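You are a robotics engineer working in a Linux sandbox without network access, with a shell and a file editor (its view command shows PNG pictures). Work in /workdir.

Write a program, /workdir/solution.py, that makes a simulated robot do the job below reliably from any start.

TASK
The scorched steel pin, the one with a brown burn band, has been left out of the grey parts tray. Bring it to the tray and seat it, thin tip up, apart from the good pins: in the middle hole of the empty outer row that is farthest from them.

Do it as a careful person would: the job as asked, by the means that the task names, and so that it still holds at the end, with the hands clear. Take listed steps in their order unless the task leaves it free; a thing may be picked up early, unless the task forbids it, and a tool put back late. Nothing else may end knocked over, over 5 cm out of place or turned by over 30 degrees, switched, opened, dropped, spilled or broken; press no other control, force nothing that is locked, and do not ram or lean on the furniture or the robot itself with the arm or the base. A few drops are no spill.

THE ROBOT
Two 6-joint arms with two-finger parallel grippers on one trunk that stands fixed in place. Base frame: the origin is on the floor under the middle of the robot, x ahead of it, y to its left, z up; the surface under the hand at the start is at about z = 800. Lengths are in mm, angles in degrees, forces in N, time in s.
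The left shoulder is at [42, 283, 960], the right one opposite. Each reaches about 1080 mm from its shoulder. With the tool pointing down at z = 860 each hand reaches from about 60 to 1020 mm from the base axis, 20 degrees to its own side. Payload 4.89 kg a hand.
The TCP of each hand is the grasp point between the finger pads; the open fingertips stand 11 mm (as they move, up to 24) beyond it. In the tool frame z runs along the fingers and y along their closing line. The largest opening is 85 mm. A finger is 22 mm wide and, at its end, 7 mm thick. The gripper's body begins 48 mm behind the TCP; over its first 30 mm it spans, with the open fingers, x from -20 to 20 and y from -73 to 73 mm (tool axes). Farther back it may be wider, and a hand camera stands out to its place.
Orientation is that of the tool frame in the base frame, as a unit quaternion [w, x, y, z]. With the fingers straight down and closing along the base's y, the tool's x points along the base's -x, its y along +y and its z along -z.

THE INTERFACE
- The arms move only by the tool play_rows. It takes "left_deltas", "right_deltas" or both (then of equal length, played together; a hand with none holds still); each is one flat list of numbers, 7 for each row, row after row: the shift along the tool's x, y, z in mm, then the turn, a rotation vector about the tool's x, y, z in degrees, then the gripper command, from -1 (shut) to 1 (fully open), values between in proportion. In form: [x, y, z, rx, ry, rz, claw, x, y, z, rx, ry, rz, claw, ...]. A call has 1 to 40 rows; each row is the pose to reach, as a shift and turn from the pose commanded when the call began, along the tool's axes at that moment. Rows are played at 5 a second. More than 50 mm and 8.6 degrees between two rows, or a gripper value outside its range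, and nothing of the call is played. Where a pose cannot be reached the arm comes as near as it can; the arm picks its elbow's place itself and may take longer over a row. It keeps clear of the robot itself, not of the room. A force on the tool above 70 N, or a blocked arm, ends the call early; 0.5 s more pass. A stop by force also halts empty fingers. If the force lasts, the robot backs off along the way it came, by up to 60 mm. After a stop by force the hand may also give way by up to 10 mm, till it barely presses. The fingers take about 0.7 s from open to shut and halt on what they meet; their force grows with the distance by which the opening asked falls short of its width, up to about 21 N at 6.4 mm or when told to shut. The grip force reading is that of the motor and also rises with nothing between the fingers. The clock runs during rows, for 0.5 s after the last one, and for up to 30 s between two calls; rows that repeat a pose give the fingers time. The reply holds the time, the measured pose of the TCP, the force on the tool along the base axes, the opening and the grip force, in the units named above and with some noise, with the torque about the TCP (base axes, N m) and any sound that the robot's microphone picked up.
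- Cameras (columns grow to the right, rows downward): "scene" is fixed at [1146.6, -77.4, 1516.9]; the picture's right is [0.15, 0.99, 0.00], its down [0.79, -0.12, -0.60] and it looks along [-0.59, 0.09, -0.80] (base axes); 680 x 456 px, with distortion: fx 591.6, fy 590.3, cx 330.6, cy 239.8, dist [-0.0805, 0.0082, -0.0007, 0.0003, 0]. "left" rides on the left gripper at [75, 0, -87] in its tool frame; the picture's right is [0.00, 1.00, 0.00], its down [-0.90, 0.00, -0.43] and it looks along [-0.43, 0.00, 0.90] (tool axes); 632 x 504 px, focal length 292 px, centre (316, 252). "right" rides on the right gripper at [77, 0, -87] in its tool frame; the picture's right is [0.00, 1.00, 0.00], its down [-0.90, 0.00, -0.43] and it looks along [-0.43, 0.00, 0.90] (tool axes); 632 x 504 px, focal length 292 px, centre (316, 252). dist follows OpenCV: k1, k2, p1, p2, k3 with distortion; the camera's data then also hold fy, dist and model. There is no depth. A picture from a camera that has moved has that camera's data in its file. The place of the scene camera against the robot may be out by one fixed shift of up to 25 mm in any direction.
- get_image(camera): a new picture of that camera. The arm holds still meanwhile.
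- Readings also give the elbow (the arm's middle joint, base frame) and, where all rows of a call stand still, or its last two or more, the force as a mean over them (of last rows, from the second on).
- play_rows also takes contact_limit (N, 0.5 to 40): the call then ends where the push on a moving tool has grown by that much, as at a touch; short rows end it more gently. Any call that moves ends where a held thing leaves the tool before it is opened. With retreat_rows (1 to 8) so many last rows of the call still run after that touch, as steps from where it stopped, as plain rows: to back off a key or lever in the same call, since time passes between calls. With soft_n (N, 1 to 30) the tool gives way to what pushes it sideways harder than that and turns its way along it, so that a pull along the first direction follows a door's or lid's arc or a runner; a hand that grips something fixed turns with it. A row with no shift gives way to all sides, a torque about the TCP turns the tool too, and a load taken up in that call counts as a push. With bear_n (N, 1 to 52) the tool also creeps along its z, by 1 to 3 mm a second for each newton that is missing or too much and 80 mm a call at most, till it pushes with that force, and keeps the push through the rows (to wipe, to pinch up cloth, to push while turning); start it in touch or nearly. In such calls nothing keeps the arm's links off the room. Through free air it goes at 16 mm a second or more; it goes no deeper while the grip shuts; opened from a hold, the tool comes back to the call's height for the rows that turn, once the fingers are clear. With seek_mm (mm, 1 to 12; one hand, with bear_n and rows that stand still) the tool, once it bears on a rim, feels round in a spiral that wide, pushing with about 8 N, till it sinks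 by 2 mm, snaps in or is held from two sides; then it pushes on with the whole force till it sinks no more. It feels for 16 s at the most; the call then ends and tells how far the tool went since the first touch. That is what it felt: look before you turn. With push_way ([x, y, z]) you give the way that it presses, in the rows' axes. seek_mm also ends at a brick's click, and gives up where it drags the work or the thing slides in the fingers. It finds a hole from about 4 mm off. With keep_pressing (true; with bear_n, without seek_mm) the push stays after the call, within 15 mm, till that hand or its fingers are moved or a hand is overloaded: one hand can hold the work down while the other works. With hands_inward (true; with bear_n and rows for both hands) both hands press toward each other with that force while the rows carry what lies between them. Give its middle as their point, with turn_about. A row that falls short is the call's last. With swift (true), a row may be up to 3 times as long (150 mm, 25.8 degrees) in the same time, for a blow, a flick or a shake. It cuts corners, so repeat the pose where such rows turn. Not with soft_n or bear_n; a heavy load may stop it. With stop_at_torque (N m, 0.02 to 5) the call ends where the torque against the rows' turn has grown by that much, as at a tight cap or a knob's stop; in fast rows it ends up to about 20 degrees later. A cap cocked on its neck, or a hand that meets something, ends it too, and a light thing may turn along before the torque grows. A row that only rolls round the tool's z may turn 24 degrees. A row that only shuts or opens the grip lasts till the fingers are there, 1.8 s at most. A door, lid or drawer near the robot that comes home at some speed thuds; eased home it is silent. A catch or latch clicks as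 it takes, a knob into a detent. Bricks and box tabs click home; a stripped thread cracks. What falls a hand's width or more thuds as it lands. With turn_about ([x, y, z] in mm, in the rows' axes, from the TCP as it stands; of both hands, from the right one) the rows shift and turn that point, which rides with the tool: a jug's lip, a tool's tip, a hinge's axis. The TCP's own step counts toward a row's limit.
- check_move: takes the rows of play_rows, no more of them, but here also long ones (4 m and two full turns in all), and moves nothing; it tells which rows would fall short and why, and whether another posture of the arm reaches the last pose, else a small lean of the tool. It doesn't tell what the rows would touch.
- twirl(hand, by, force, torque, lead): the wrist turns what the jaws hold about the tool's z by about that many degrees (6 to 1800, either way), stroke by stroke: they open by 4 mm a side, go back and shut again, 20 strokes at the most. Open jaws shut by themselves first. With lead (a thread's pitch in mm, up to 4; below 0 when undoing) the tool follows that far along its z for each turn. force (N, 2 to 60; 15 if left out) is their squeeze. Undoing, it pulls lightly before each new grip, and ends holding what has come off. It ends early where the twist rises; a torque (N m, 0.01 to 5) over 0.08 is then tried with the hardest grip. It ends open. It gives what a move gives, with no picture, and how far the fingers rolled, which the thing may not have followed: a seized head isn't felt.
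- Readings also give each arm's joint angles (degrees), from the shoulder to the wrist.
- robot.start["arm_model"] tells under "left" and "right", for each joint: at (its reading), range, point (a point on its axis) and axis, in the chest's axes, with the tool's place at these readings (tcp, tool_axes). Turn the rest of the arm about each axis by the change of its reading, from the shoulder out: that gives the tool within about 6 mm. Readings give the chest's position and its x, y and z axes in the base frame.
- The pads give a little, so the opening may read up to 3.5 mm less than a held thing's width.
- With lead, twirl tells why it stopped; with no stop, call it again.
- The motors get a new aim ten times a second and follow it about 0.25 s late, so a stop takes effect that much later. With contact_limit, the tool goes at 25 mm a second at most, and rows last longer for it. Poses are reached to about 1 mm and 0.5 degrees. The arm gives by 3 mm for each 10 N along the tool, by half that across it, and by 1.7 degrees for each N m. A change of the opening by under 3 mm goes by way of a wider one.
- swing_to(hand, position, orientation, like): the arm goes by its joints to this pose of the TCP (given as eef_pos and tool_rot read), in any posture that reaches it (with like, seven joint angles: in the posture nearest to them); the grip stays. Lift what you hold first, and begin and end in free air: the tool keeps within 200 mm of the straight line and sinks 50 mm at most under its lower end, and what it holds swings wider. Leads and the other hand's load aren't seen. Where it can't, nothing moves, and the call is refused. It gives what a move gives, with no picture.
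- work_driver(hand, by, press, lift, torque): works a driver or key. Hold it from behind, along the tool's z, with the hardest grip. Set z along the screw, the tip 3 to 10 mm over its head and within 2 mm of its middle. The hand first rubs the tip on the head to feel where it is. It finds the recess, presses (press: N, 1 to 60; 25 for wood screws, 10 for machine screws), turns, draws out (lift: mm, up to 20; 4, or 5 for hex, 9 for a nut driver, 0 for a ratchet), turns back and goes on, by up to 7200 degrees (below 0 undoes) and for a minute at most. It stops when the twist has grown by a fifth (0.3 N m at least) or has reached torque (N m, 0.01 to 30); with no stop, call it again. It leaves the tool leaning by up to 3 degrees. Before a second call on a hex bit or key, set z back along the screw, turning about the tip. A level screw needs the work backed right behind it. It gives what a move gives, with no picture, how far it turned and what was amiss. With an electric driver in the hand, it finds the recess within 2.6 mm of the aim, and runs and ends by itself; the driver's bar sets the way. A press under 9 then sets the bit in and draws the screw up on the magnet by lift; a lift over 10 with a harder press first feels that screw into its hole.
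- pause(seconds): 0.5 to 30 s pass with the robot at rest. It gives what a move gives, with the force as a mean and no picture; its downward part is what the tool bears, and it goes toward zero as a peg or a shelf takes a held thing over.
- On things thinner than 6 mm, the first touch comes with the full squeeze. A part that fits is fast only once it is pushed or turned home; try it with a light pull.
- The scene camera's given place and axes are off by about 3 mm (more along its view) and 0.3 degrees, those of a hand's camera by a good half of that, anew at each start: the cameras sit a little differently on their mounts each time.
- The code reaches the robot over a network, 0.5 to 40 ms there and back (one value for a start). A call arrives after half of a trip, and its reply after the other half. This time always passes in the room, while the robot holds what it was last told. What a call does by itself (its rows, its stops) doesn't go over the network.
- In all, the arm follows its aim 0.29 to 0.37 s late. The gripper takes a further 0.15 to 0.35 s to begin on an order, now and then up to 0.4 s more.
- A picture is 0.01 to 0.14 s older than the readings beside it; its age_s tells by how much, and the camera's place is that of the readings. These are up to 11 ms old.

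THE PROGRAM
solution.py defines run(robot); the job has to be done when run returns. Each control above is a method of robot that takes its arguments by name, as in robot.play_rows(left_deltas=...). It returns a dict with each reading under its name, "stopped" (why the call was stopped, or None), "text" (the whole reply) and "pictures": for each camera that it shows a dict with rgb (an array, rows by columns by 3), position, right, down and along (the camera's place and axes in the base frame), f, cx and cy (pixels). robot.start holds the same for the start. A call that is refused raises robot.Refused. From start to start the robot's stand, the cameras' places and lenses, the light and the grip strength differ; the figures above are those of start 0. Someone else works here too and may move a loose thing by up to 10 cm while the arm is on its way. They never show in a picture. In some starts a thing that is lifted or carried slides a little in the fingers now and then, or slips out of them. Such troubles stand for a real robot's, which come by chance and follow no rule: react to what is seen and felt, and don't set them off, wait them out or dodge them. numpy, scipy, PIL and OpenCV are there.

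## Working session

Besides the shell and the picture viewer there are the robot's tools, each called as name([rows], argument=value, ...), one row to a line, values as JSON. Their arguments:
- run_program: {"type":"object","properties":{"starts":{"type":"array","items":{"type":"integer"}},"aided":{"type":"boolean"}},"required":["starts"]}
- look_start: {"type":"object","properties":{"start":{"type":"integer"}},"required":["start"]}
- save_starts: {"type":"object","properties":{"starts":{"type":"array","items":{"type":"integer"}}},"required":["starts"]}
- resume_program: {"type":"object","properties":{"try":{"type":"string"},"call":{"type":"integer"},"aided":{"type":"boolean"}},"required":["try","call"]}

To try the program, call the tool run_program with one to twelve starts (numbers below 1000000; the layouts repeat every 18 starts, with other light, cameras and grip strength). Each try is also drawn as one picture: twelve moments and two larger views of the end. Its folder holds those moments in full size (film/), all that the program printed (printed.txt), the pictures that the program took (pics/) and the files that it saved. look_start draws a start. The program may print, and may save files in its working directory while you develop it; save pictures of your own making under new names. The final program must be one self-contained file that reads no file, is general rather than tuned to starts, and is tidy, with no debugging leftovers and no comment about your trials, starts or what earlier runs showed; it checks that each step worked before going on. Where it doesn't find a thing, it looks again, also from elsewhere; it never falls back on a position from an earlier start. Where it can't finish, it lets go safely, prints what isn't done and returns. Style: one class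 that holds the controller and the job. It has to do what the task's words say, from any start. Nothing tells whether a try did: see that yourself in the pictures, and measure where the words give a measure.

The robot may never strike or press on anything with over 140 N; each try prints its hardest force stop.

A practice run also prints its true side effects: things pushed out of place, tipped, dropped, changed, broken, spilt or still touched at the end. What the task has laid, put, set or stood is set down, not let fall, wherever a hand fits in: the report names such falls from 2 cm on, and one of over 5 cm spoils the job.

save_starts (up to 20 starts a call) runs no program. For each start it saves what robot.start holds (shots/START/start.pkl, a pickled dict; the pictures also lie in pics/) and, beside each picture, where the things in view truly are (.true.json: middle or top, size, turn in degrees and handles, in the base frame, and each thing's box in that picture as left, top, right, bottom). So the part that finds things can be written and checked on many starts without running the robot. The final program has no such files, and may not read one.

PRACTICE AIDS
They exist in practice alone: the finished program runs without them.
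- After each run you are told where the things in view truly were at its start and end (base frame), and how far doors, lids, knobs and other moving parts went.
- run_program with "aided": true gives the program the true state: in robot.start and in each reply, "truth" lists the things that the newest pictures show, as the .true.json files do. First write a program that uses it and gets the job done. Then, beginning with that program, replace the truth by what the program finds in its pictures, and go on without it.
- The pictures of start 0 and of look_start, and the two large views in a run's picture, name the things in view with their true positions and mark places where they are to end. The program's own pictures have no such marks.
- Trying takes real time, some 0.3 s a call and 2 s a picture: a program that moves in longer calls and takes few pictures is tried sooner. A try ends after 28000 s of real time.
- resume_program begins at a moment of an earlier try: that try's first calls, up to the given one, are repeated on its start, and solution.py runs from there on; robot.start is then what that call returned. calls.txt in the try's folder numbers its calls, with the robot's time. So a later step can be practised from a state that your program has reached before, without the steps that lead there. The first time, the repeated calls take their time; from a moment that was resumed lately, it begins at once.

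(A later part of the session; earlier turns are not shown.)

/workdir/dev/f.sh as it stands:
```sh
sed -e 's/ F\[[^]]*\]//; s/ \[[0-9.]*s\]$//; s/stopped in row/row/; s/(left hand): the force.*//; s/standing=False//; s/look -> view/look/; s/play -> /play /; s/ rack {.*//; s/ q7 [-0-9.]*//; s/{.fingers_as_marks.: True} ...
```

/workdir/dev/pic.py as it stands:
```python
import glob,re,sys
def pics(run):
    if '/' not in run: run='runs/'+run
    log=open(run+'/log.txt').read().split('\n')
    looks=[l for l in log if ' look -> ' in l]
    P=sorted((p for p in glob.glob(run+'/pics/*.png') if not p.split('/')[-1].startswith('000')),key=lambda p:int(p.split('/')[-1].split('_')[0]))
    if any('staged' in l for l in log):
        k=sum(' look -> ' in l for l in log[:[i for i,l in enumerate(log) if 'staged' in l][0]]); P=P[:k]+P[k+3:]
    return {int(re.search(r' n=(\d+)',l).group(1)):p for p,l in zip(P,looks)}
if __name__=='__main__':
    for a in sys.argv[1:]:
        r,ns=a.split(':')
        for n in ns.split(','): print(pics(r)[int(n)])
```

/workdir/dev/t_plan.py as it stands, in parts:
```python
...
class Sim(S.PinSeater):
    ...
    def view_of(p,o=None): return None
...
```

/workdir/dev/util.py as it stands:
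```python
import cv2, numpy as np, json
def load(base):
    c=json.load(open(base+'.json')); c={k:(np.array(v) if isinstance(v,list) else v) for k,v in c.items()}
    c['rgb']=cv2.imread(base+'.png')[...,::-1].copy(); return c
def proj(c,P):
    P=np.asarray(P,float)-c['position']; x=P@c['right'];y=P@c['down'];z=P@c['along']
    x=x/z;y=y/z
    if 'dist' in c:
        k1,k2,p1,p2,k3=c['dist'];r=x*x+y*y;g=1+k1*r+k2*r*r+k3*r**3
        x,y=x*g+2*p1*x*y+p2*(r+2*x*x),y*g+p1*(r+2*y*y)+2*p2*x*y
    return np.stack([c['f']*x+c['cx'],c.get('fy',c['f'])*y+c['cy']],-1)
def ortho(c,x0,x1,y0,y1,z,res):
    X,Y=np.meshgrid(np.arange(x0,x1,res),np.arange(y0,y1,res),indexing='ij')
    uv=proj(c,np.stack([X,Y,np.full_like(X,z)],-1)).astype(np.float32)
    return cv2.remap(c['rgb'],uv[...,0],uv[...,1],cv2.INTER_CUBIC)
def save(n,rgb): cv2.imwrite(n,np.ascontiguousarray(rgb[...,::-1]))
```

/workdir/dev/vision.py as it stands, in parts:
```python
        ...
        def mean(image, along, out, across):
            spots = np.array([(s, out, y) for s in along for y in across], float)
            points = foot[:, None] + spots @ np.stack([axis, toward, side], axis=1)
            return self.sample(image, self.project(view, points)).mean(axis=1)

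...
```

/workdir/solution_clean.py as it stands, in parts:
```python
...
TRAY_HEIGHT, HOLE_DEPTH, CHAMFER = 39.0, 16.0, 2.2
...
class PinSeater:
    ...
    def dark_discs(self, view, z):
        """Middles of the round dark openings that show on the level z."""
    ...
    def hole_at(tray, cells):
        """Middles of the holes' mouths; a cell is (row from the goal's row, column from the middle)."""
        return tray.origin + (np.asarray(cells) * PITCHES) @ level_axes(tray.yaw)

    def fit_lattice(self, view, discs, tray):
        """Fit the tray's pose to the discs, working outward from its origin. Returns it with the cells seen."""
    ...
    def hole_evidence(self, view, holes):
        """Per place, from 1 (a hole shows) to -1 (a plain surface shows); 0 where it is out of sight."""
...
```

run_program(starts=[300,301,302,303,304,305,306,307,308,309,310,311])

```text
start 300: the program ran to its end; ended at 144 s after 74 calls; force stops 0; side effects: none; picture: runs/014_start300/film.png
truly, at the start (base frame, mm): scorched pin middle [798.0, 150.0, 806.0], turned -90.0 degrees; tray front row centre hole top [875.0, -126.0, 823.0], turned -89.0 degrees; pin rack middle [765.0, 270.0, 812.0], turned -90.0 degrees; sponge middle [420.0, -590.0, 816.0]; spray bottle trigger middle [437.0, -696.0, 1025.0], turned to -0.0 degrees (shut 0.0, open 20.0)
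truly, at the end (base frame, mm): scorched pin middle [876.0, -126.0, 855.0], turned -127.0 degrees; tray front row centre hole top [875.0, -126.0, 823.0], turned -89.0 degrees; parts tray middle [1002.0, -119.0, 820.0], turned -89.0 degrees; steel pin middle [1065.0, -62.0, 855.0], turned 78.0 degrees; steel pin middle [1065.0, -82.0, 855.0], turned 115.0 degrees; steel pin middle [1065.0, -42.0, 855.0], turned 41.0 degrees; steel pin middle [1066.0, -103.0, 855.0], turned 152.0 degrees; steel pin middle [1064.0, -21.0, 855.0], turned 4.0 degrees; steel pin middle [1066.0, -123.0, 855.0], turned -171.0 degrees; steel pin middle [1067.0, -143.0, 855.0], turned -134.0 degrees; steel pin middle [1097.0, -61.0, 855.0], turned 68.0 degrees; steel pin middle [1097.0, -82.0, 855.0], turned 105.0 degrees; steel pin middle [1097.0, -41.0, 855.0], turned 31.0 degrees; steel pin middle [1098.0, -102.0, 855.0], turned 142.0 degrees; steel pin middle [1096.0, -21.0, 855.0], turned -6.0 degrees; steel pin middle [1098.0, -122.0, 855.0], turned 179.0 degrees
truly, parts that move: spray bottle trigger turns from 0 (shut) to 20 (open) degrees: -0 at the start, -0 to -0 on the way, -0 at the end
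Setback: the pin slipped out of the fingers
Setback: the pin slipped out of the fingers
Setback: the pin slipped out of the fingers
The scorched pin is seated, tip up, in the middle of the outer row.

start 301: the program ran to its end; ended at 83 s after 43 calls; force stops 0; side effects: none; picture: runs/014_start301/film.png
truly, at the start (base frame, mm): scorched pin middle [848.0, 100.0, 806.0], turned -90.0 degrees; tray front row centre hole top [925.0, -176.0, 823.0], turned -89.0 degrees; pin rack middle [815.0, 220.0, 812.0], turned -90.0 degrees; sponge middle [470.0, -640.0, 816.0]
truly, at the end (base frame, mm): scorched pin middle [925.0, -176.0, 855.0], turned -112.0 degrees; tray front row centre hole top [925.0, -176.0, 823.0], turned -89.0 degrees; parts tray middle [1052.0, -169.0, 820.0], turned -89.0 degrees; pin rack middle [815.0, 220.0, 812.0], turned -90.0 degrees; steel pin middle [1115.0, -112.0, 855.0], turned 78.0 degrees; steel pin middle [1115.0, -132.0, 855.0], turned 115.0 degrees; steel pin middle [1115.0, -92.0, 855.0], turned 41.0 degrees; steel pin middle [1116.0, -153.0, 855.0], turned 152.0 degrees; steel pin middle [1114.0, -71.0, 855.0], turned 4.0 degrees; steel pin middle [1116.0, -173.0, 855.0], turned -171.0 degrees; steel pin middle [1116.0, -193.0, 855.0], turned -134.0 degrees; steel pin middle [1147.0, -111.0, 855.0], turned 68.0 degrees; steel pin middle [1147.0, -132.0, 855.0], turned 105.0 degrees; steel pin middle [1147.0, -91.0, 855.0], turned 31.0 degrees; steel pin middle [1148.0, -152.0, 855.0], turned 142.0 degrees; steel pin middle [1146.0, -71.0, 855.0], turned -6.0 degrees
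Setback: the pin doesn't show between the fingers
The scorched pin is seated, tip up, in the middle of the outer row.

start 302: the program ran to its end; ended at 60 s after 29 calls; force stops 0; side effects: none; picture: runs/014_start302/film.png
truly, at the start (base frame, mm): scorched pin middle [848.0, 150.0, 806.0], turned -90.0 degrees; tray front row centre hole top [925.0, -126.0, 823.0], turned -89.0 degrees; pin rack middle [815.0, 270.0, 812.0], turned -90.0 degrees
truly, at the end (base frame, mm): scorched pin middle [926.0, -126.0, 855.0], turned 25.0 degrees; tray front row centre hole top [925.0, -126.0, 823.0], turned -89.0 degrees; parts tray middle [1052.0, -119.0, 820.0], turned -89.0 degrees; pin rack middle [815.0, 270.0, 812.0], turned -90.0 degrees; steel pin middle [1115.0, -62.0, 855.0], turned 78.0 degrees; steel pin middle [1115.0, -82.0, 855.0], turned 115.0 degrees; steel pin middle [1115.0, -42.0, 855.0], turned 41.0 degrees; steel pin middle [1116.0, -103.0, 855.0], turned 152.0 degrees; steel pin middle [1114.0, -21.0, 855.0], turned 4.0 degrees; steel pin middle [1116.0, -123.0, 855.0], turned -171.0 degrees; steel pin middle [1117.0, -143.0, 855.0], turned -134.0 degrees; sponge middle [470.0, -590.0, 816.0]; steel pin middle [1147.0, -61.0, 855.0], turned 68.0 degrees; steel pin middle [1147.0, -82.0, 855.0], turned 105.0 degrees; steel pin middle [1147.0, -41.0, 855.0], turned 31.0 degrees; steel pin middle [1148.0, -102.0, 855.0], turned 142.0 degrees
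The scorched pin is seated, tip up, in the middle of the outer row.

start 303: the program ran to its end; ended at 79 s after 43 calls; force stops 0; side effects: none; picture: runs/014_start303/film.png
truly, at the start (base frame, mm): scorched pin middle [848.0, 150.0, 806.0], turned -90.0 degrees; tray front row centre hole top [925.0, -126.0, 823.0], turned -89.0 degrees; pin rack middle [815.0, 270.0, 812.0], turned -90.0 degrees
truly, at the end (base frame, mm): scorched pin middle [925.0, -126.0, 855.0], turned 27.0 degrees; tray front row centre hole top [925.0, -126.0, 823.0], turned -89.0 degrees; parts tray middle [1052.0, -119.0, 820.0], turned -89.0 degrees; steel pin middle [1115.0, -62.0, 855.0], turned 78.0 degrees; steel pin middle [1115.0, -82.0, 855.0], turned 115.0 degrees; pin rack middle [815.0, 270.0, 812.0], turned -90.0 degrees; steel pin middle [1115.0, -42.0, 855.0], turned 41.0 degrees; steel pin middle [1116.0, -103.0, 855.0], turned 152.0 degrees; steel pin middle [1116.0, -123.0, 855.0], turned -171.0 degrees; steel pin middle [1117.0, -143.0, 855.0], turned -134.0 degrees; sponge middle [470.0, -590.0, 816.0]; steel pin middle [1147.0, -61.0, 855.0], turned 68.0 degrees; steel pin middle [1147.0, -82.0, 855.0], turned 105.0 degrees; steel pin middle [1148.0, -102.0, 855.0], turned 142.0 degrees; steel pin middle [1148.0, -122.0, 855.0], turned 179.0 degrees; steel pin middle [1148.0, -143.0, 855.0], turned -144.0 degrees
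The scorched pin is seated, tip up, in the middle of the outer row.

start 304: the program ran to its end; ended at 54 s after 25 calls; force stops 0; side effects: none; picture: runs/014_start304/film.png
truly, at the start (base frame, mm): scorched pin middle [848.0, 150.0, 806.0], turned -90.0 degrees; tray front row centre hole top [925.0, -126.0, 823.0], turned -89.0 degrees; pin rack middle [815.0, 270.0, 812.0], turned -90.0 degrees; trigger lock middle [1021.0, -348.0, 1209.0], turned to -0.0 degrees (shut 0.0, open 30.0); wash gun trigger middle [1015.0, -348.0, 1241.0], turned to -0.0 degrees (shut 0.0, open 14.0)
truly, at the end (base frame, mm): scorched pin middle [925.0, -126.0, 855.0], turned 27.0 degrees; tray front row centre hole top [925.0, -126.0, 823.0], turned -89.0 degrees; parts tray middle [1052.0, -119.0, 820.0], turned -89.0 degrees; pin rack middle [815.0, 270.0, 812.0], turned -90.0 degrees; steel pin middle [1115.0, -62.0, 855.0], turned 78.0 degrees; steel pin middle [1115.0, -82.0, 855.0], turned 115.0 degrees; steel pin middle [1115.0, -42.0, 855.0], turned 41.0 degrees; steel pin middle [1116.0, -103.0, 855.0], turned 152.0 degrees; steel pin middle [1114.0, -21.0, 855.0], turned 4.0 degrees; steel pin middle [1116.0, -123.0, 855.0], turned -171.0 degrees; steel pin middle [1117.0, -143.0, 855.0], turned -134.0 degrees; steel pin middle [1147.0, -61.0, 855.0], turned 68.0 degrees; steel pin middle [1147.0, -82.0, 855.0], turned 105.0 degrees; steel pin middle [1147.0, -41.0, 855.0], turned 31.0 degrees; steel pin middle [1148.0, -102.0, 855.0], turned 142.0 degrees; steel pin middle [1146.0, -21.0, 855.0], turned -6.0 degrees
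truly, parts that move: trigger lock turns from 0 (shut) to 30 (open) degrees: -0 at the start, -0 to -0 on the way, -0 at the end; wash gun trigger turns from 0 (shut) to 14 (open) degrees: -0 at the start, -0 to -0 on the way, -0 at the end
The scorched pin is seated, tip up, in the middle of the outer row.

start 305: the program ran to its end; ended at 61 s after 31 calls; force stops 0; side effects: none; picture: runs/014_start305/film.png
truly, at the start (base frame, mm): scorched pin middle [848.0, 150.0, 806.0], turned -90.0 degrees; tray front row centre hole top [925.0, -126.0, 823.0], turned -89.0 degrees; pin rack middle [815.0, 270.0, 812.0], turned -90.0 degrees; trigger lock middle [1021.0, -348.0, 1209.0], turned to -0.0 degrees (shut 0.0, open 30.0); wash gun trigger middle [1015.0, -348.0, 1241.0], turned to -0.0 degrees (shut 0.0, open 14.0); wash gun middle [1024.0, -349.0, 1263.0], turned -91.0 degrees
truly, at the end (base frame, mm): scorched pin middle [926.0, -126.0, 855.0], turned 26.0 degrees; tray front row centre hole top [925.0, -126.0, 823.0], turned -89.0 degrees; parts tray middle [1052.0, -119.0, 820.0], turned -89.0 degrees; steel pin middle [1115.0, -62.0, 855.0], turned 78.0 degrees; pin rack middle [815.0, 270.0, 812.0], turned -90.0 degrees; steel pin middle [1115.0, -82.0, 855.0], turned 115.0 degrees; steel pin middle [1115.0, -42.0, 855.0], turned 41.0 degrees; steel pin middle [1116.0, -103.0, 855.0], turned 152.0 degrees; steel pin middle [1114.0, -21.0, 855.0], turned 4.0 degrees; steel pin middle [1116.0, -123.0, 855.0], turned -171.0 degrees; steel pin middle [1117.0, -143.0, 855.0], turned -134.0 degrees; spray bottle trigger middle [487.0, -696.0, 1025.0], turned to -0.0 degrees (shut 0.0, open 20.0); sponge middle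 [470.0, -590.0, 816.0]; steel pin middle [1147.0, -61.0, 855.0], turned 68.0 degrees; steel pin middle [1147.0, -82.0, 855.0], turned 105.0 degrees; steel pin middle [1147.0, -41.0, 855.0], turned 31.0 degrees
truly, parts that move: trigger lock turns from 0 (shut) to 30 (open) degrees: -0 at the start, -0 to -0 on the way, -0 at the end; wash gun trigger turns from 0 (shut) to 14 (open) degrees: -0 at the start, -0 to -0 on the way, -0 at the end; spray bottle trigger turns from 0 (shut) to 20 (open) degrees: -0 at the start, -0 to -0 on the way, -0 at the end
The scorched pin is seated, tip up, in the middle of the outer row.

start 306: the program ran to its end; ended at 62 s after 33 calls; force stops 0; side effects: none; picture: runs/014_start306/film.png
truly, at the start (base frame, mm): scorched pin middle [797.0, 150.0, 806.0], turned -90.0 degrees; tray front row centre hole top [875.0, -126.0, 823.0], turned -89.0 degrees; pin rack middle [765.0, 270.0, 812.0], turned -90.0 degrees
truly, at the end (base frame, mm): scorched pin middle [876.0, -125.0, 855.0], turned 28.0 degrees; tray front row centre hole top [875.0, -126.0, 823.0], turned -89.0 degrees; parts tray middle [1003.0, -118.0, 820.0], turned -89.0 degrees; steel pin middle [1065.0, -62.0, 855.0], turned 78.0 degrees; steel pin middle [1065.0, -82.0, 855.0], turned 115.0 degrees; steel pin middle [1065.0, -41.0, 855.0], turned 41.0 degrees; steel pin middle [1066.0, -102.0, 855.0], turned 152.0 degrees; steel pin middle [1064.0, -21.0, 855.0], turned 4.0 degrees; steel pin middle [1066.0, -123.0, 855.0], turned -171.0 degrees; steel pin middle [1067.0, -143.0, 855.0], turned -134.0 degrees; steel pin middle [1097.0, -61.0, 855.0], turned 68.0 degrees; steel pin middle [1097.0, -81.0, 855.0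], turned 105.0 degrees; steel pin middle [1097.0, -41.0, 855.0], turned 31.0 degrees; steel pin middle [1098.0, -102.0, 855.0], turned 142.0 degrees; steel pin middle [1096.0, -21.0, 855.0], turned -6.0 degrees; steel pin middle [1098.0, -122.0, 855.0], turned 179.0 degrees
The scorched pin is seated, tip up, in the middle of the outer row.

start 307: the program ran to its end; ended at 58 s after 30 calls; force stops 0; side effects: none; picture: runs/014_start307/film.png
truly, at the start (base frame, mm): scorched pin middle [848.0, 100.0, 806.0], turned -90.0 degrees; tray front row centre hole top [925.0, -176.0, 823.0], turned -89.0 degrees; pin rack middle [815.0, 220.0, 812.0], turned -90.0 degrees; sponge middle [470.0, -640.0, 816.0]; wash gun middle [1024.0, -399.0, 1263.0], turned -91.0 degrees
truly, at the end (base frame, mm): scorched pin middle [925.0, -176.0, 855.0], turned 26.0 degrees; tray front row centre hole top [925.0, -176.0, 823.0], turned -89.0 degrees; parts tray middle [1052.0, -169.0, 820.0], turned -89.0 degrees; sponge middle [470.0, -640.0, 816.0]; pin rack middle [815.0, 220.0, 812.0], turned -90.0 degrees; steel pin middle [1115.0, -112.0, 855.0], turned 78.0 degrees; steel pin middle [1115.0, -132.0, 855.0], turned 115.0 degrees; steel pin middle [1115.0, -92.0, 855.0], turned 41.0 degrees; steel pin middle [1116.0, -153.0, 855.0], turned 152.0 degrees; steel pin middle [1114.0, -71.0, 855.0], turned 4.0 degrees; steel pin middle [1116.0, -173.0, 855.0], turned -171.0 degrees; steel pin middle [1116.0, -193.0, 855.0], turned -134.0 degrees; steel pin middle [1147.0, -111.0, 855.0], turned 68.0 degrees; steel pin middle [1147.0, -132.0, 855.0], turned 105.0 degrees; steel pin middle [1147.0, -91.0, 855.0], turned 31.0 degrees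; steel pin middle [1148.0, -152.0, 855.0], turned 142.0 degrees
The scorched pin is seated, tip up, in the middle of the outer row.

start 308: the program ran to its end; ended at 66 s after 33 calls; force stops 0; side effects: none; picture: runs/014_start308/film.png
truly, at the start (base frame, mm): scorched pin middle [848.0, 150.0, 806.0], turned -90.0 degrees; tray front row centre hole top [925.0, -126.0, 823.0], turned -89.0 degrees; sponge middle [470.0, -590.0, 816.0]; pin rack middle [815.0, 270.0, 812.0], turned -90.0 degrees
truly, at the end (base frame, mm): scorched pin middle [925.0, -126.0, 855.0], turned 28.0 degrees; tray front row centre hole top [925.0, -126.0, 823.0], turned -89.0 degrees; parts tray middle [1052.0, -119.0, 820.0], turned -89.0 degrees; pin rack middle [815.0, 270.0, 812.0], turned -90.0 degrees; steel pin middle [1115.0, -62.0, 855.0], turned 78.0 degrees; steel pin middle [1115.0, -82.0, 855.0], turned 115.0 degrees; steel pin middle [1115.0, -42.0, 855.0], turned 41.0 degrees; steel pin middle [1116.0, -103.0, 855.0], turned 152.0 degrees; steel pin middle [1114.0, -21.0, 855.0], turned 4.0 degrees; steel pin middle [1116.0, -123.0, 855.0], turned -171.0 degrees; steel pin middle [1117.0, -143.0, 855.0], turned -134.0 degrees; sponge middle [470.0, -590.0, 816.0]; steel pin middle [1147.0, -61.0, 855.0], turned 68.0 degrees; steel pin middle [1147.0, -82.0, 855.0], turned 105.0 degrees; steel pin middle [1147.0, -41.0, 855.0], turned 31.0 degrees; steel pin middle [1148.0, -102.0, 855.0], turned 142.0 degrees
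The scorched pin is seated, tip up, in the middle of the outer row.

start 309: the program ran to its end; ended at 65 s after 36 calls; force stops 0; side effects: none; picture: runs/014_start309/film.png
truly, at the start (base frame, mm): scorched pin middle [798.0, 150.0, 806.0], turned -90.0 degrees; tray front row centre hole top [875.0, -126.0, 823.0], turned -89.0 degrees; pin rack middle [765.0, 270.0, 812.0], turned -90.0 degrees
truly, at the end (base frame, mm): scorched pin middle [876.0, -125.0, 855.0], turned 25.0 degrees; tray front row centre hole top [875.0, -126.0, 823.0], turned -89.0 degrees; parts tray middle [1002.0, -119.0, 820.0], turned -89.0 degrees; steel pin middle [1065.0, -62.0, 855.0], turned 78.0 degrees; steel pin middle [1065.0, -82.0, 855.0], turned 115.0 degrees; steel pin middle [1065.0, -42.0, 855.0], turned 41.0 degrees; steel pin middle [1066.0, -103.0, 855.0], turned 152.0 degrees; steel pin middle [1064.0, -21.0, 855.0], turned 4.0 degrees; steel pin middle [1066.0, -123.0, 855.0], turned -171.0 degrees; steel pin middle [1067.0, -143.0, 855.0], turned -134.0 degrees; steel pin middle [1097.0, -61.0, 855.0], turned 68.0 degrees; steel pin middle [1097.0, -82.0, 855.0], turned 105.0 degrees; steel pin middle [1097.0, -41.0, 855.0], turned 31.0 degrees; steel pin middle [1098.0, -102.0, 855.0], turned 142.0 degrees; steel pin middle [1096.0, -21.0, 855.0], turned -6.0 degrees; steel pin middle [1098.0, -122.0, 855.0], turned 179.0 degrees
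The scorched pin is seated, tip up, in the middle of the outer row.

start 310: the program ran to its end; ended at 61 s after 33 calls; force stops 0; side effects: none; picture: runs/014_start310/film.png
truly, at the start (base frame, mm): scorched pin middle [848.0, 100.0, 806.0], turned -90.0 degrees; tray front row centre hole top [925.0, -176.0, 823.0], turned -89.0 degrees; pin rack middle [815.0, 220.0, 812.0], turned -90.0 degrees
truly, at the end (base frame, mm): scorched pin middle [925.0, -176.0, 855.0], turned 27.0 degrees; tray front row centre hole top [925.0, -176.0, 823.0], turned -89.0 degrees; parts tray middle [1052.0, -169.0, 820.0], turned -89.0 degrees; pin rack middle [815.0, 220.0, 812.0], turned -90.0 degrees; steel pin middle [1115.0, -112.0, 855.0], turned 78.0 degrees; steel pin middle [1115.0, -132.0, 855.0], turned 115.0 degrees; steel pin middle [1115.0, -92.0, 855.0], turned 41.0 degrees; steel pin middle [1116.0, -153.0, 855.0], turned 152.0 degrees; steel pin middle [1114.0, -71.0, 855.0], turned 4.0 degrees; steel pin middle [1116.0, -173.0, 855.0], turned -171.0 degrees; steel pin middle [1116.0, -193.0, 855.0], turned -134.0 degrees; steel pin middle [1147.0, -111.0, 855.0], turned 68.0 degrees; steel pin middle [1147.0, -132.0, 855.0], turned 105.0 degrees; steel pin middle [1147.0, -91.0, 855.0], turned 31.0 degrees; steel pin middle [1148.0, -152.0, 855.0], turned 142.0 degrees; steel pin middle [1146.0, -71.0, 855.0], turned -6.0 degrees
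The scorched pin is seated, tip up, in the middle of the outer row.

start 311: the program ran to its end; ended at 103 s after 54 calls; force stops 0; side effects: none; picture: runs/014_start311/film.png
truly, at the start (base frame, mm): scorched pin middle [848.0, 150.0, 806.0], turned -90.0 degrees; tray front row centre hole top [925.0, -126.0, 823.0], turned -89.0 degrees; pin rack middle [815.0, 270.0, 812.0], turned -90.0 degrees; sponge middle [470.0, -590.0, 816.0]; trigger lock middle [1021.0, -348.0, 1209.0], turned to -0.0 degrees (shut 0.0, open 30.0)
truly, at the end (base frame, mm): scorched pin middle [925.0, -127.0, 855.0], turned -164.0 degrees; tray front row centre hole top [925.0, -126.0, 823.0], turned -89.0 degrees; parts tray middle [1052.0, -119.0, 820.0], turned -89.0 degrees; pin rack middle [815.0, 270.0, 812.0], turned -90.0 degrees; steel pin middle [1115.0, -62.0, 855.0], turned 78.0 degrees; steel pin middle [1115.0, -82.0, 855.0], turned 115.0 degrees; steel pin middle [1115.0, -42.0, 855.0], turned 41.0 degrees; steel pin middle [1116.0, -103.0, 855.0], turned 152.0 degrees; steel pin middle [1114.0, -21.0, 855.0], turned 4.0 degrees; steel pin middle [1116.0, -123.0, 855.0], turned -171.0 degrees; steel pin middle [1117.0, -143.0, 855.0], turned -134.0 degrees; sponge middle [470.0, -590.0, 816.0]; steel pin middle [1147.0, -61.0, 855.0], turned 68.0 degrees; steel pin middle [1147.0, -82.0, 855.0], turned 105.0 degrees; steel pin middle [1148.0, -102.0, 855.0], turned 142.0 degrees; steel pin middle [1148.0, -122.0, 855.0], turned 179.0 degrees
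truly, parts that move: trigger lock turns from 0 (shut) to 30 (open) degrees: -0 at the start, -0 to -0 on the way, -0 at the end; wash gun trigger turns from 0 (shut) to 14 (open) degrees: -0 at the start, -0 to -0 on the way, -0 at the end
The scorched pin is seated, tip up, in the middle of the outer row.
```

```bash
cd /workdir && for s in 301 311; do echo "== $s"; cat runs/014_start$s/log.txt | sh dev/f.sh | grep -v "fit_held\|play False\|update_tray -> False" | cut -c1-130 | head -42; done; for s in 300 302 303 304 305 306 307 308 309 310; do echo $s $(grep "measure_held\|insert ->" runs/014_start$s/log.txt | sed 's/ .*foot-goal//; s/ \[[0-9.]*s\]//' | tail -6); done
```

```text
== 301
7.7 look () {} n=4 w=84.9 shifts= 
7.7 spot_tray -> {origin=[923.4,-176.3,838.5] yaw=0.80 first_filled_row=6} 
7.7 find_tray -> None {origin=[923.4,-176.3,838.5] yaw=0.80 first_filled_row=6}
7.7 spot_pin -> {foot=[878.7,97.6,806.0] axis=[-1.0,0.0,0.0] match=0.91713893 } 
12.0 look () {} n=6 w=84.9 shifts= 
12.0 spot_pin -> {foot=[878.8,99.0,806.0] axis=[-1.0,0.01,0.0] match=0.82715917 } 
12.0 choose_grip -> {place=[837.0,99.3,827.3] along=36.50 width=12.00 opening=32.00 for_seating=True rank=0} 
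16.8 look () M n=8 w=31.9 shifts=['[-0.9,-3.0]'] 
16.8 spot_pin -> {foot=[879.1,99.8,806.1] axis=[-1.0,0.0,-0.0] match=0.89953995 } 
16.8 choose_grip -> {place=[837.2,99.8,827.3] along=36.50 width=12.00 opening=32.00 for_seating=True rank=0} 
23.6 play True n=10 rows=19 {'contact_limit': 3} at [837.4, 100.1, 825.7] w31.9 row 11 
24.7 look () M n=12 w=31.9 shifts=['[-0.9,-3.0]', '[-1.2,-3.0]'] 
24.7 close_in !! the pin doesn't show between the fingers
31.7 look () {} n=16 w=85.4 shifts= 
31.7 spot_pin -> {foot=[811.8,48.1,806.0] axis=[-0.9,-0.43,0.0] match=0.7921175 } 
35.1 look () {} n=18 w=85.4 shifts= 
35.1 spot_pin -> {foot=[813.0,45.2,806.0] axis=[-0.92,-0.39,0.0] match=0.84542614 } 
35.1 choose_grip -> {place=[774.4,28.9,827.3] along=36.50 width=12.00 opening=32.00 for_seating=True rank=0} 
39.3 look () M n=20 w=32.7 shifts=['[-1.2,-3.0]', '[-1.2,-3.0]'] 
39.3 spot_pin -> {foot=[810.7,47.8,806.1] axis=[-0.9,-0.44,-0.0] match=0.86011237 } 
39.3 choose_grip -> {place=[773.2,29.3,827.3] along=36.50 width=12.00 opening=32.00 for_seating=True rank=0} 
47.1 play True n=23 rows=20 {'contact_limit': 3} at [772.6, 29.7, 825.6] w32.7 row 11 
48.2 look () M n=25 w=32.7 shifts=['[-1.2,-3.0]', '[-0.5,-3.5]'] 
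50.9 close_in -> {foot=[809.8,47.0,806.1] axis=[-0.9,-0.44,-0.0] match=0.802914 } 
60.4 turn_upright -> None 
60.4 update_tray -> True {origin=[925.1,-174.5,838.6] yaw=0.80 first_filled_row=6}
60.4 look () {} n=31 w=11.8 shifts= 
60.4 measure_held_pin -> None {foot=[-28.4,-0.7,37.3] axis=[0.87,-0.0,-0.5] width=11.80} foot-goal [-108.9,59.4,-24.9]
63.7 update_tray -> True {origin=[925.2,-173.5,838.2] yaw=0.61 first_filled_row=6}
63.7 look () {} n=33 w=11.8 shifts= 
63.7 measure_held_pin -> None {foot=[-28.6,-0.6,37.4] axis=[0.87,-0.0,-0.5] width=11.80} foot-goal [-0.6,-1.7,11.0]
68.1 update_tray -> True {origin=[924.8,-173.5,838.4] yaw=0.62 first_filled_row=6}
68.1 look () {} n=37 w=11.8 shifts= 
68.1 measure_held_pin -> None {foot=[-28.5,-0.5,37.5] axis=[0.87,-0.0,-0.5] width=11.80} foot-goal [-0.3,0.2,6.4]
68.1 line_up -> None {foot=[-28.5,-0.5,37.5] axis=[0.87,-0.0,-0.5] width=11.80} foot-goal [-0.3,0.2,6.4]
74.6 play True n=38 rows=24 {'contact_limit': 6} at [916.1, -156.7, 866.5] w11.8 row 24 
74.6 insert -> None {foot=[-28.5,-0.5,37.5] axis=[0.87,-0.0,-0.5] width=11.80} foot-goal [-0.0,0.1,-15.1]
80.0 update_tray -> True {origin=[925.0,-173.3,838.2] yaw=0.62 first_filled_row=6}
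80.0 look () {} n=42 w=31.6 shifts= 
80.0 is_seated -> True 
== 311
7.2 look () {} n=4 w=85.2 shifts= 
7.2 spot_tray -> {origin=[925.8,-126.1,839.3] yaw=1.04 first_filled_row=6} 
7.2 find_tray -> None {origin=[925.8,-126.1,839.3] yaw=1.04 first_filled_row=6}
7.2 spot_pin -> {foot=[879.8,150.0,806.0] axis=[-1.0,-0.01,0.0] match=0.9297111 } 
10.8 look () {} n=6 w=85.2 shifts= 
10.8 spot_pin -> {foot=[880.7,150.1,806.0] axis=[-1.0,0.0,-0.0] match=0.8368743 } 
10.8 choose_grip -> {place=[838.8,150.1,827.3] along=36.50 width=12.00 opening=32.00 for_seating=True rank=0} 
15.7 look () M n=8 w=31.8 shifts=['[0.2,2.0]'] 
15.7 spot_pin -> {foot=[814.8,178.7,806.0] axis=[-0.9,0.43,0.0] match=0.6883383 } 
15.7 choose_grip -> {place=[785.4,192.5,817.8] along=32.50 width=65.00 opening=76.00 for_seating=False rank=110} 
22.9 look () M n=10 w=76.4 shifts=['[0.2,2.0]', '[0.6,2.2]'] 
22.9 spot_pin -> {foot=[814.6,178.4,806.0] axis=[-0.91,0.42,0.0] match=0.8222707 } 
22.9 choose_grip -> {place=[785.1,192.1,817.8] along=32.50 width=65.00 opening=76.00 for_seating=False rank=110} 
29.4 play True n=12 rows=18 {'contact_limit': 3} at [784.9, 191.6, 814.0] w76.4 row 11 
30.5 look () M n=14 w=76.4 shifts=['[0.6,2.2]', '[0.4,1.2]'] 
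34.3 close_in -> {foot=[814.5,178.7,806.4] axis=[-0.91,0.41,0.0] match=0.7891198 } 
44.1 play True n=22 rows=18 {'contact_limit': 3} at [817.1, 107.6, 819.8] w65.0 row 5 
47.8 lay_down -> None 
51.7 look () {} n=26 w=84.8 shifts= 
51.7 spot_pin -> {foot=[848.4,101.6,806.0] axis=[-0.98,0.18,0.0] match=0.8554897 } 
51.7 choose_grip -> {place=[807.3,109.3,827.3] along=36.50 width=12.00 opening=32.00 for_seating=True rank=0} 
56.5 look () M n=28 w=31.7 shifts=['[0.4,1.2]', '[1.1,1.8]'] 
56.5 spot_pin -> {foot=[848.2,102.1,805.9] axis=[-0.98,0.18,0.0] match=0.8231259 } 
56.5 choose_grip -> {place=[807.1,109.8,827.3] along=36.50 width=12.00 opening=32.00 for_seating=True rank=0} 
64.0 play True n=31 rows=19 {'contact_limit': 3} at [807.2, 109.3, 825.7] w31.7 row 11 
65.1 look () M n=33 w=31.7 shifts=['[1.1,1.8]', '[0.1,2.0]'] 
66.4 close_in -> {foot=[847.6,102.1,805.9] axis=[-0.98,0.18,0.0] match=0.7800024 } 
76.3 turn_upright -> None 
76.3 update_tray -> True {origin=[924.8,-126.5,839.5] yaw=1.31 first_filled_row=6}
76.3 look () {} n=38 w=11.5 shifts= 
76.3 measure_held_pin -> None {foot=[-26.3,0.5,40.4] axis=[0.86,-0.0,-0.52] width=11.50} foot-goal [-105.2,58.2,-26.9]
80.2 update_tray -> True {origin=[925.0,-126.7,838.9] yaw=1.13 first_filled_row=6}
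80.2 look () {} n=40 w=11.5 shifts= 
80.2 measure_held_pin -> None {foot=[-26.5,0.3,40.3] axis=[0.86,-0.0,-0.51] width=11.50} foot-goal [-1.3,-0.2,12.1]
84.5 update_tray -> True {origin=[925.0,-126.7,839.2] yaw=1.15 first_filled_row=6}
84.5 look () {} n=44 w=11.5 shifts= 
84.5 measure_held_pin -> None {foot=[-26.5,0.4,40.2] axis=[0.86,-0.0,-0.51] width=11.50} foot-goal [-0.9,-0.1,6.5]
88.6 update_tray -> True {origin=[924.7,-126.8,839.0] yaw=1.16 first_filled_row=6}
88.6 look () {} n=48 w=11.5 shifts= 
88.6 measure_held_pin -> None {foot=[-26.7,0.6,40.2] axis=[0.86,-0.0,-0.51] width=11.50} foot-goal [0.1,0.5,7.1]
88.6 line_up -> None {foot=[-26.7,0.6,40.2] axis=[0.86,-0.0,-0.51] width=11.50} foot-goal [0.1,0.5,7.1]
95.2 play True n=49 rows=25 {'contact_limit': 6} at [916.0, -107.5, 866.7] w11.5 row 25 
300 122.5 [-107.5,58.9,-25.5] 126.5 [0.0,-1.8,12.3] 130.0 [-0.0,0.3,7.1] 136.6 [0.1,1.0,-15.6]
302 40.4 [-108.4,56.8,-26.8] 44.1 [0.2,0.5,11.5] 51.6 [0.6,0.3,-15.9]
303 46.6 [-0.3,-0.5,5.8] 52.2 [-0.9,-0.7,8.6] 56.9 [-0.7,0.1,6.8] 62.1 [-1.1,-0.7,7.1] 63.9 [-0.1,0.3,6.6] 71.1 [0.7,0.0,-16.3]
304 35.9 [-103.5,54.0,-26.3] 39.5 [-0.4,0.3,10.1] 46.8 [0.7,0.0,-16.5]
305 39.3 [-104.7,58.8,-26.1] 43.0 [-1.3,-0.1,10.5] 46.2 [0.3,0.2,6.7] 53.3 [0.9,-0.1,-17.4]
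306 36.4 [-107.9,57.0,-21.5] 39.6 [-63.2,-1.0,13.1] 42.7 [-1.7,1.3,9.4] 47.3 [0.1,0.1,6.8] 53.6 [0.6,0.7,-14.1]
307 35.0 [-104.2,58.9,-26.7] 38.8 [-0.1,-0.7,11.3] 43.2 [0.1,-0.3,6.3] 49.9 [0.0,-0.7,-17.9]
308 40.7 [-107.5,58.6,-25.7] 44.3 [-67.8,-2.6,13.5] 47.5 [1.0,0.8,11.6] 51.2 [0.2,-0.1,6.7] 57.9 [-0.2,-0.1,-16.8]
309 38.1 [-108.2,59.3,-29.8] 42.0 [-2.2,-0.5,11.5] 46.2 [-0.2,-1.1,8.1] 50.4 [0.3,0.3,7.7] 57.3 [0.8,0.7,-17.1]
310 34.5 [-108.8,57.8,-25.8] 38.2 [0.8,-0.1,12.1] 42.6 [1.0,0.2,7.1] 46.9 [0.1,0.4,6.0] 53.7 [0.3,0.5,-16.2]
```

```bash
cd /workdir && cat > dev/t_dbg.py <<'E'
exec(open('dev/t_spot.py').read().split('def job')[0])
from pic import pics
import re,glob
np.set_printoptions(precision=1,suppress=True,linewidth=200)
for run in sorted(glob.glob('runs/01[34]*')):
    L=open(run+'/log.txt').read().split('\n'); pp=pics(run); o=None; sh=np.zeros(2)
    for i,l in enumerate(L):
        m=re.search(r"origin=(\[[-\d.,]+\]) yaw=([-\d.]+)",l)
        if ' look -> ' in l:
            k=re.findall(r"'(\[[-\d.,]+\])'",l)
            if k: sh=np.mean([eval(x) for x in k],axis=0)
            if 'turn_upright -> None' in L[i-2]:
                n=int(re.search(r' n=(\d+)',l).group(1)); v=P.view_of(load(pp[n][:-4]),12.); v.centre+=sh
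                P.tray=NS(origin=np.array(prev[0]),yaw=prev[1],first_filled_row=6)
                discs = P.dark_discs(v, P.tray.origin[2] - CHAMFER); tray,cells=P.fit_lattice(v,discs,P.tray)
                rim = [(0, column) for column in range(-6, 7)] + [(row, end) for row in (1, 2) for end in (-6, 6)]
                print(run[5:],L[i-1].split()[3],len(discs),len(cells),tray.origin-P.tray.origin,np.sum((cells[:, 0] < 0) | (np.abs(cells[:, 1]) > 6)),P.hole_evidence(v,P.hole_at(tray,rim)),pp[n][-12:])
        if m: prev,o=o,(eval(m.group(1)),float(m.group(2)))
E
python3 dev/t_dbg.py
```

```text
013_start213 True 42 42 [-1.5  1.5 -0.8] 0 [ 1.   1.   1.   1.   1.   1.   1.   1.   1.   1.   1.   1.   1.   1.   0.   0.8 -0. ] 043_left.png
013_start214 True 42 42 [4.7 1.7 2.4] 0 [ 0.2  1.   1.   1.   1.   1.   1.   1.   1.   1.   1.   1.   1.  -0.2 -0.   0.2 -0. ] 028_left.png
013_start215 True 65 65 [0.9 1.2 1.1] 0 [ 1.  1.  1.  1.  1.  1.  1.  1.  1.  1.  1.  1.  1.  1. -0.  1. -0.] 085_left.png
013_start215 True 64 64 [-0.  -0.2  0. ] 0 [ 1.  1.  1.  1.  1.  1.  1.  1.  1.  1.  1.  1.  1.  1. -0.  1. -0.] 114_left.png
013_start216 True 47 47 [-3.7  1.1 -0.4] 0 [ 1.  1.  1.  1.  1.  1.  1.  1.  1.  1.  1.  1.  1.  1. -0.  1. -0.] 025_left.png
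013_start216 True 47 47 [-0.8 -0.5  0.2] 0 [ 1.  1.  1.  1.  1.  1.  1.  1.  1.  1.  1.  1.  1.  1.  0.  1. -0.] 055_left.png
013_start217 True 35 35 [-0.   2.   0.2] 0 [ 1.  1.  1.  1.  1.  1.  1.  1.  1.  1.  1.  1.  1.  1.  0.  1. -0.] 024_left.png
013_start217 True 36 36 [-0.8 -1.1  0.5] 0 [ 1.  1.  1.  1.  1.  1.  1.  1.  1.  1.  1.  1.  1.  1.  0.  1. -0.] 071_left.png
013_start218 True 53 53 [-1.9 -2.3 -0.9] 0 [ 1.   1.   1.   1.   1.   1.   1.   1.   1.   1.   1.   1.   1.   1.   0.   0.9 -0. ] 082_left.png
014_start300 True 39 39 [ 0.9  1.8 -0.9] 0 [-0.1  1.   1.   1.   1.   1.   1.   1.   1.   1.   1.   1.   1.  -0.2 -0.  -1.  -0. ] 080_left.png
014_start301 True 55 55 [ 1.9  2.  -0. ] 0 [ 0.9  0.4  1.   1.   1.   1.   1.   1.   1.   1.   1.   1.   1.  -0.1  0.  -1.  -0. ] 040_left.png
014_start302 True 51 51 [1.4 1.9 1.8] 0 [ 1.  1.  1.  1.  1.  1.  1.  1.  1.  1.  1.  1.  1.  1.  0.  1. -0.] 027_left.png
014_start303 True 54 54 [-0.2  2.7  1.5] 0 [ 1.  1.  1.  1.  1.  1.  1.  1.  1.  1.  1.  1.  1.  1.  0.  1. -0.] 024_left.png
014_start304 True 45 45 [-1.2  4.   0.8] 0 [ 1.   1.   1.   1.   1.   1.   1.   1.   1.   1.   1.   1.   1.   1.  -0.  -0.1 -0. ] 021_left.png
014_start305 True 44 44 [-0.5 -0.2  0.8] 0 [ 1.  1.  1.  1.  1.  1.  1.  1.  1.  1.  1.  1.  1.  1.  0.  1. -0.] 026_left.png
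014_start306 False 47 46 [-0.4  0.1  0.2] 0 [-1.  -1.   0.7  1.   1.   1.   1.   1.   1.   1.   1.   1.   1.  -1.   0.  -1.  -0. ] 024_left.png
014_start307 True 39 39 [-1.7  0.4 -0.6] 0 [ 0.9  1.   1.   1.   1.   1.   1.   1.   1.   1.   1.   1.   1.   0.7  0.   1.  -0. ] 023_left.png
014_start308 False 33 33 [4.3 0.9 1.3] 0 [-0.1  1.   1.   1.   1.   1.   1.   1.   1.   1.   1.   1.   1.  -0.9  0.  -1.  -0. ] 026_left.png
014_start309 True 57 57 [ 1.2 -0.3  3. ] 0 [ 1.  1.  1.  1.  1.  1.  1.  1.  1.  1.  1.  1.  1.  1. -0.  1. -0.] 025_left.png
014_start310 True 54 54 [0.3 0.6 0.5] 0 [ 1.  1.  1.  1.  1.  1.  1.  1.  1.  1.  1.  1.  1.  1. -0.  1. -0.] 022_left.png
014_start311 True 54 54 [-0.9 -0.3  0.1] 0 [ 1.  1.  1.  1.  1.  1.  1.  1.  1.  1.  1.  1.  1.  1.  0.  1. -0.] 049_left.png
```

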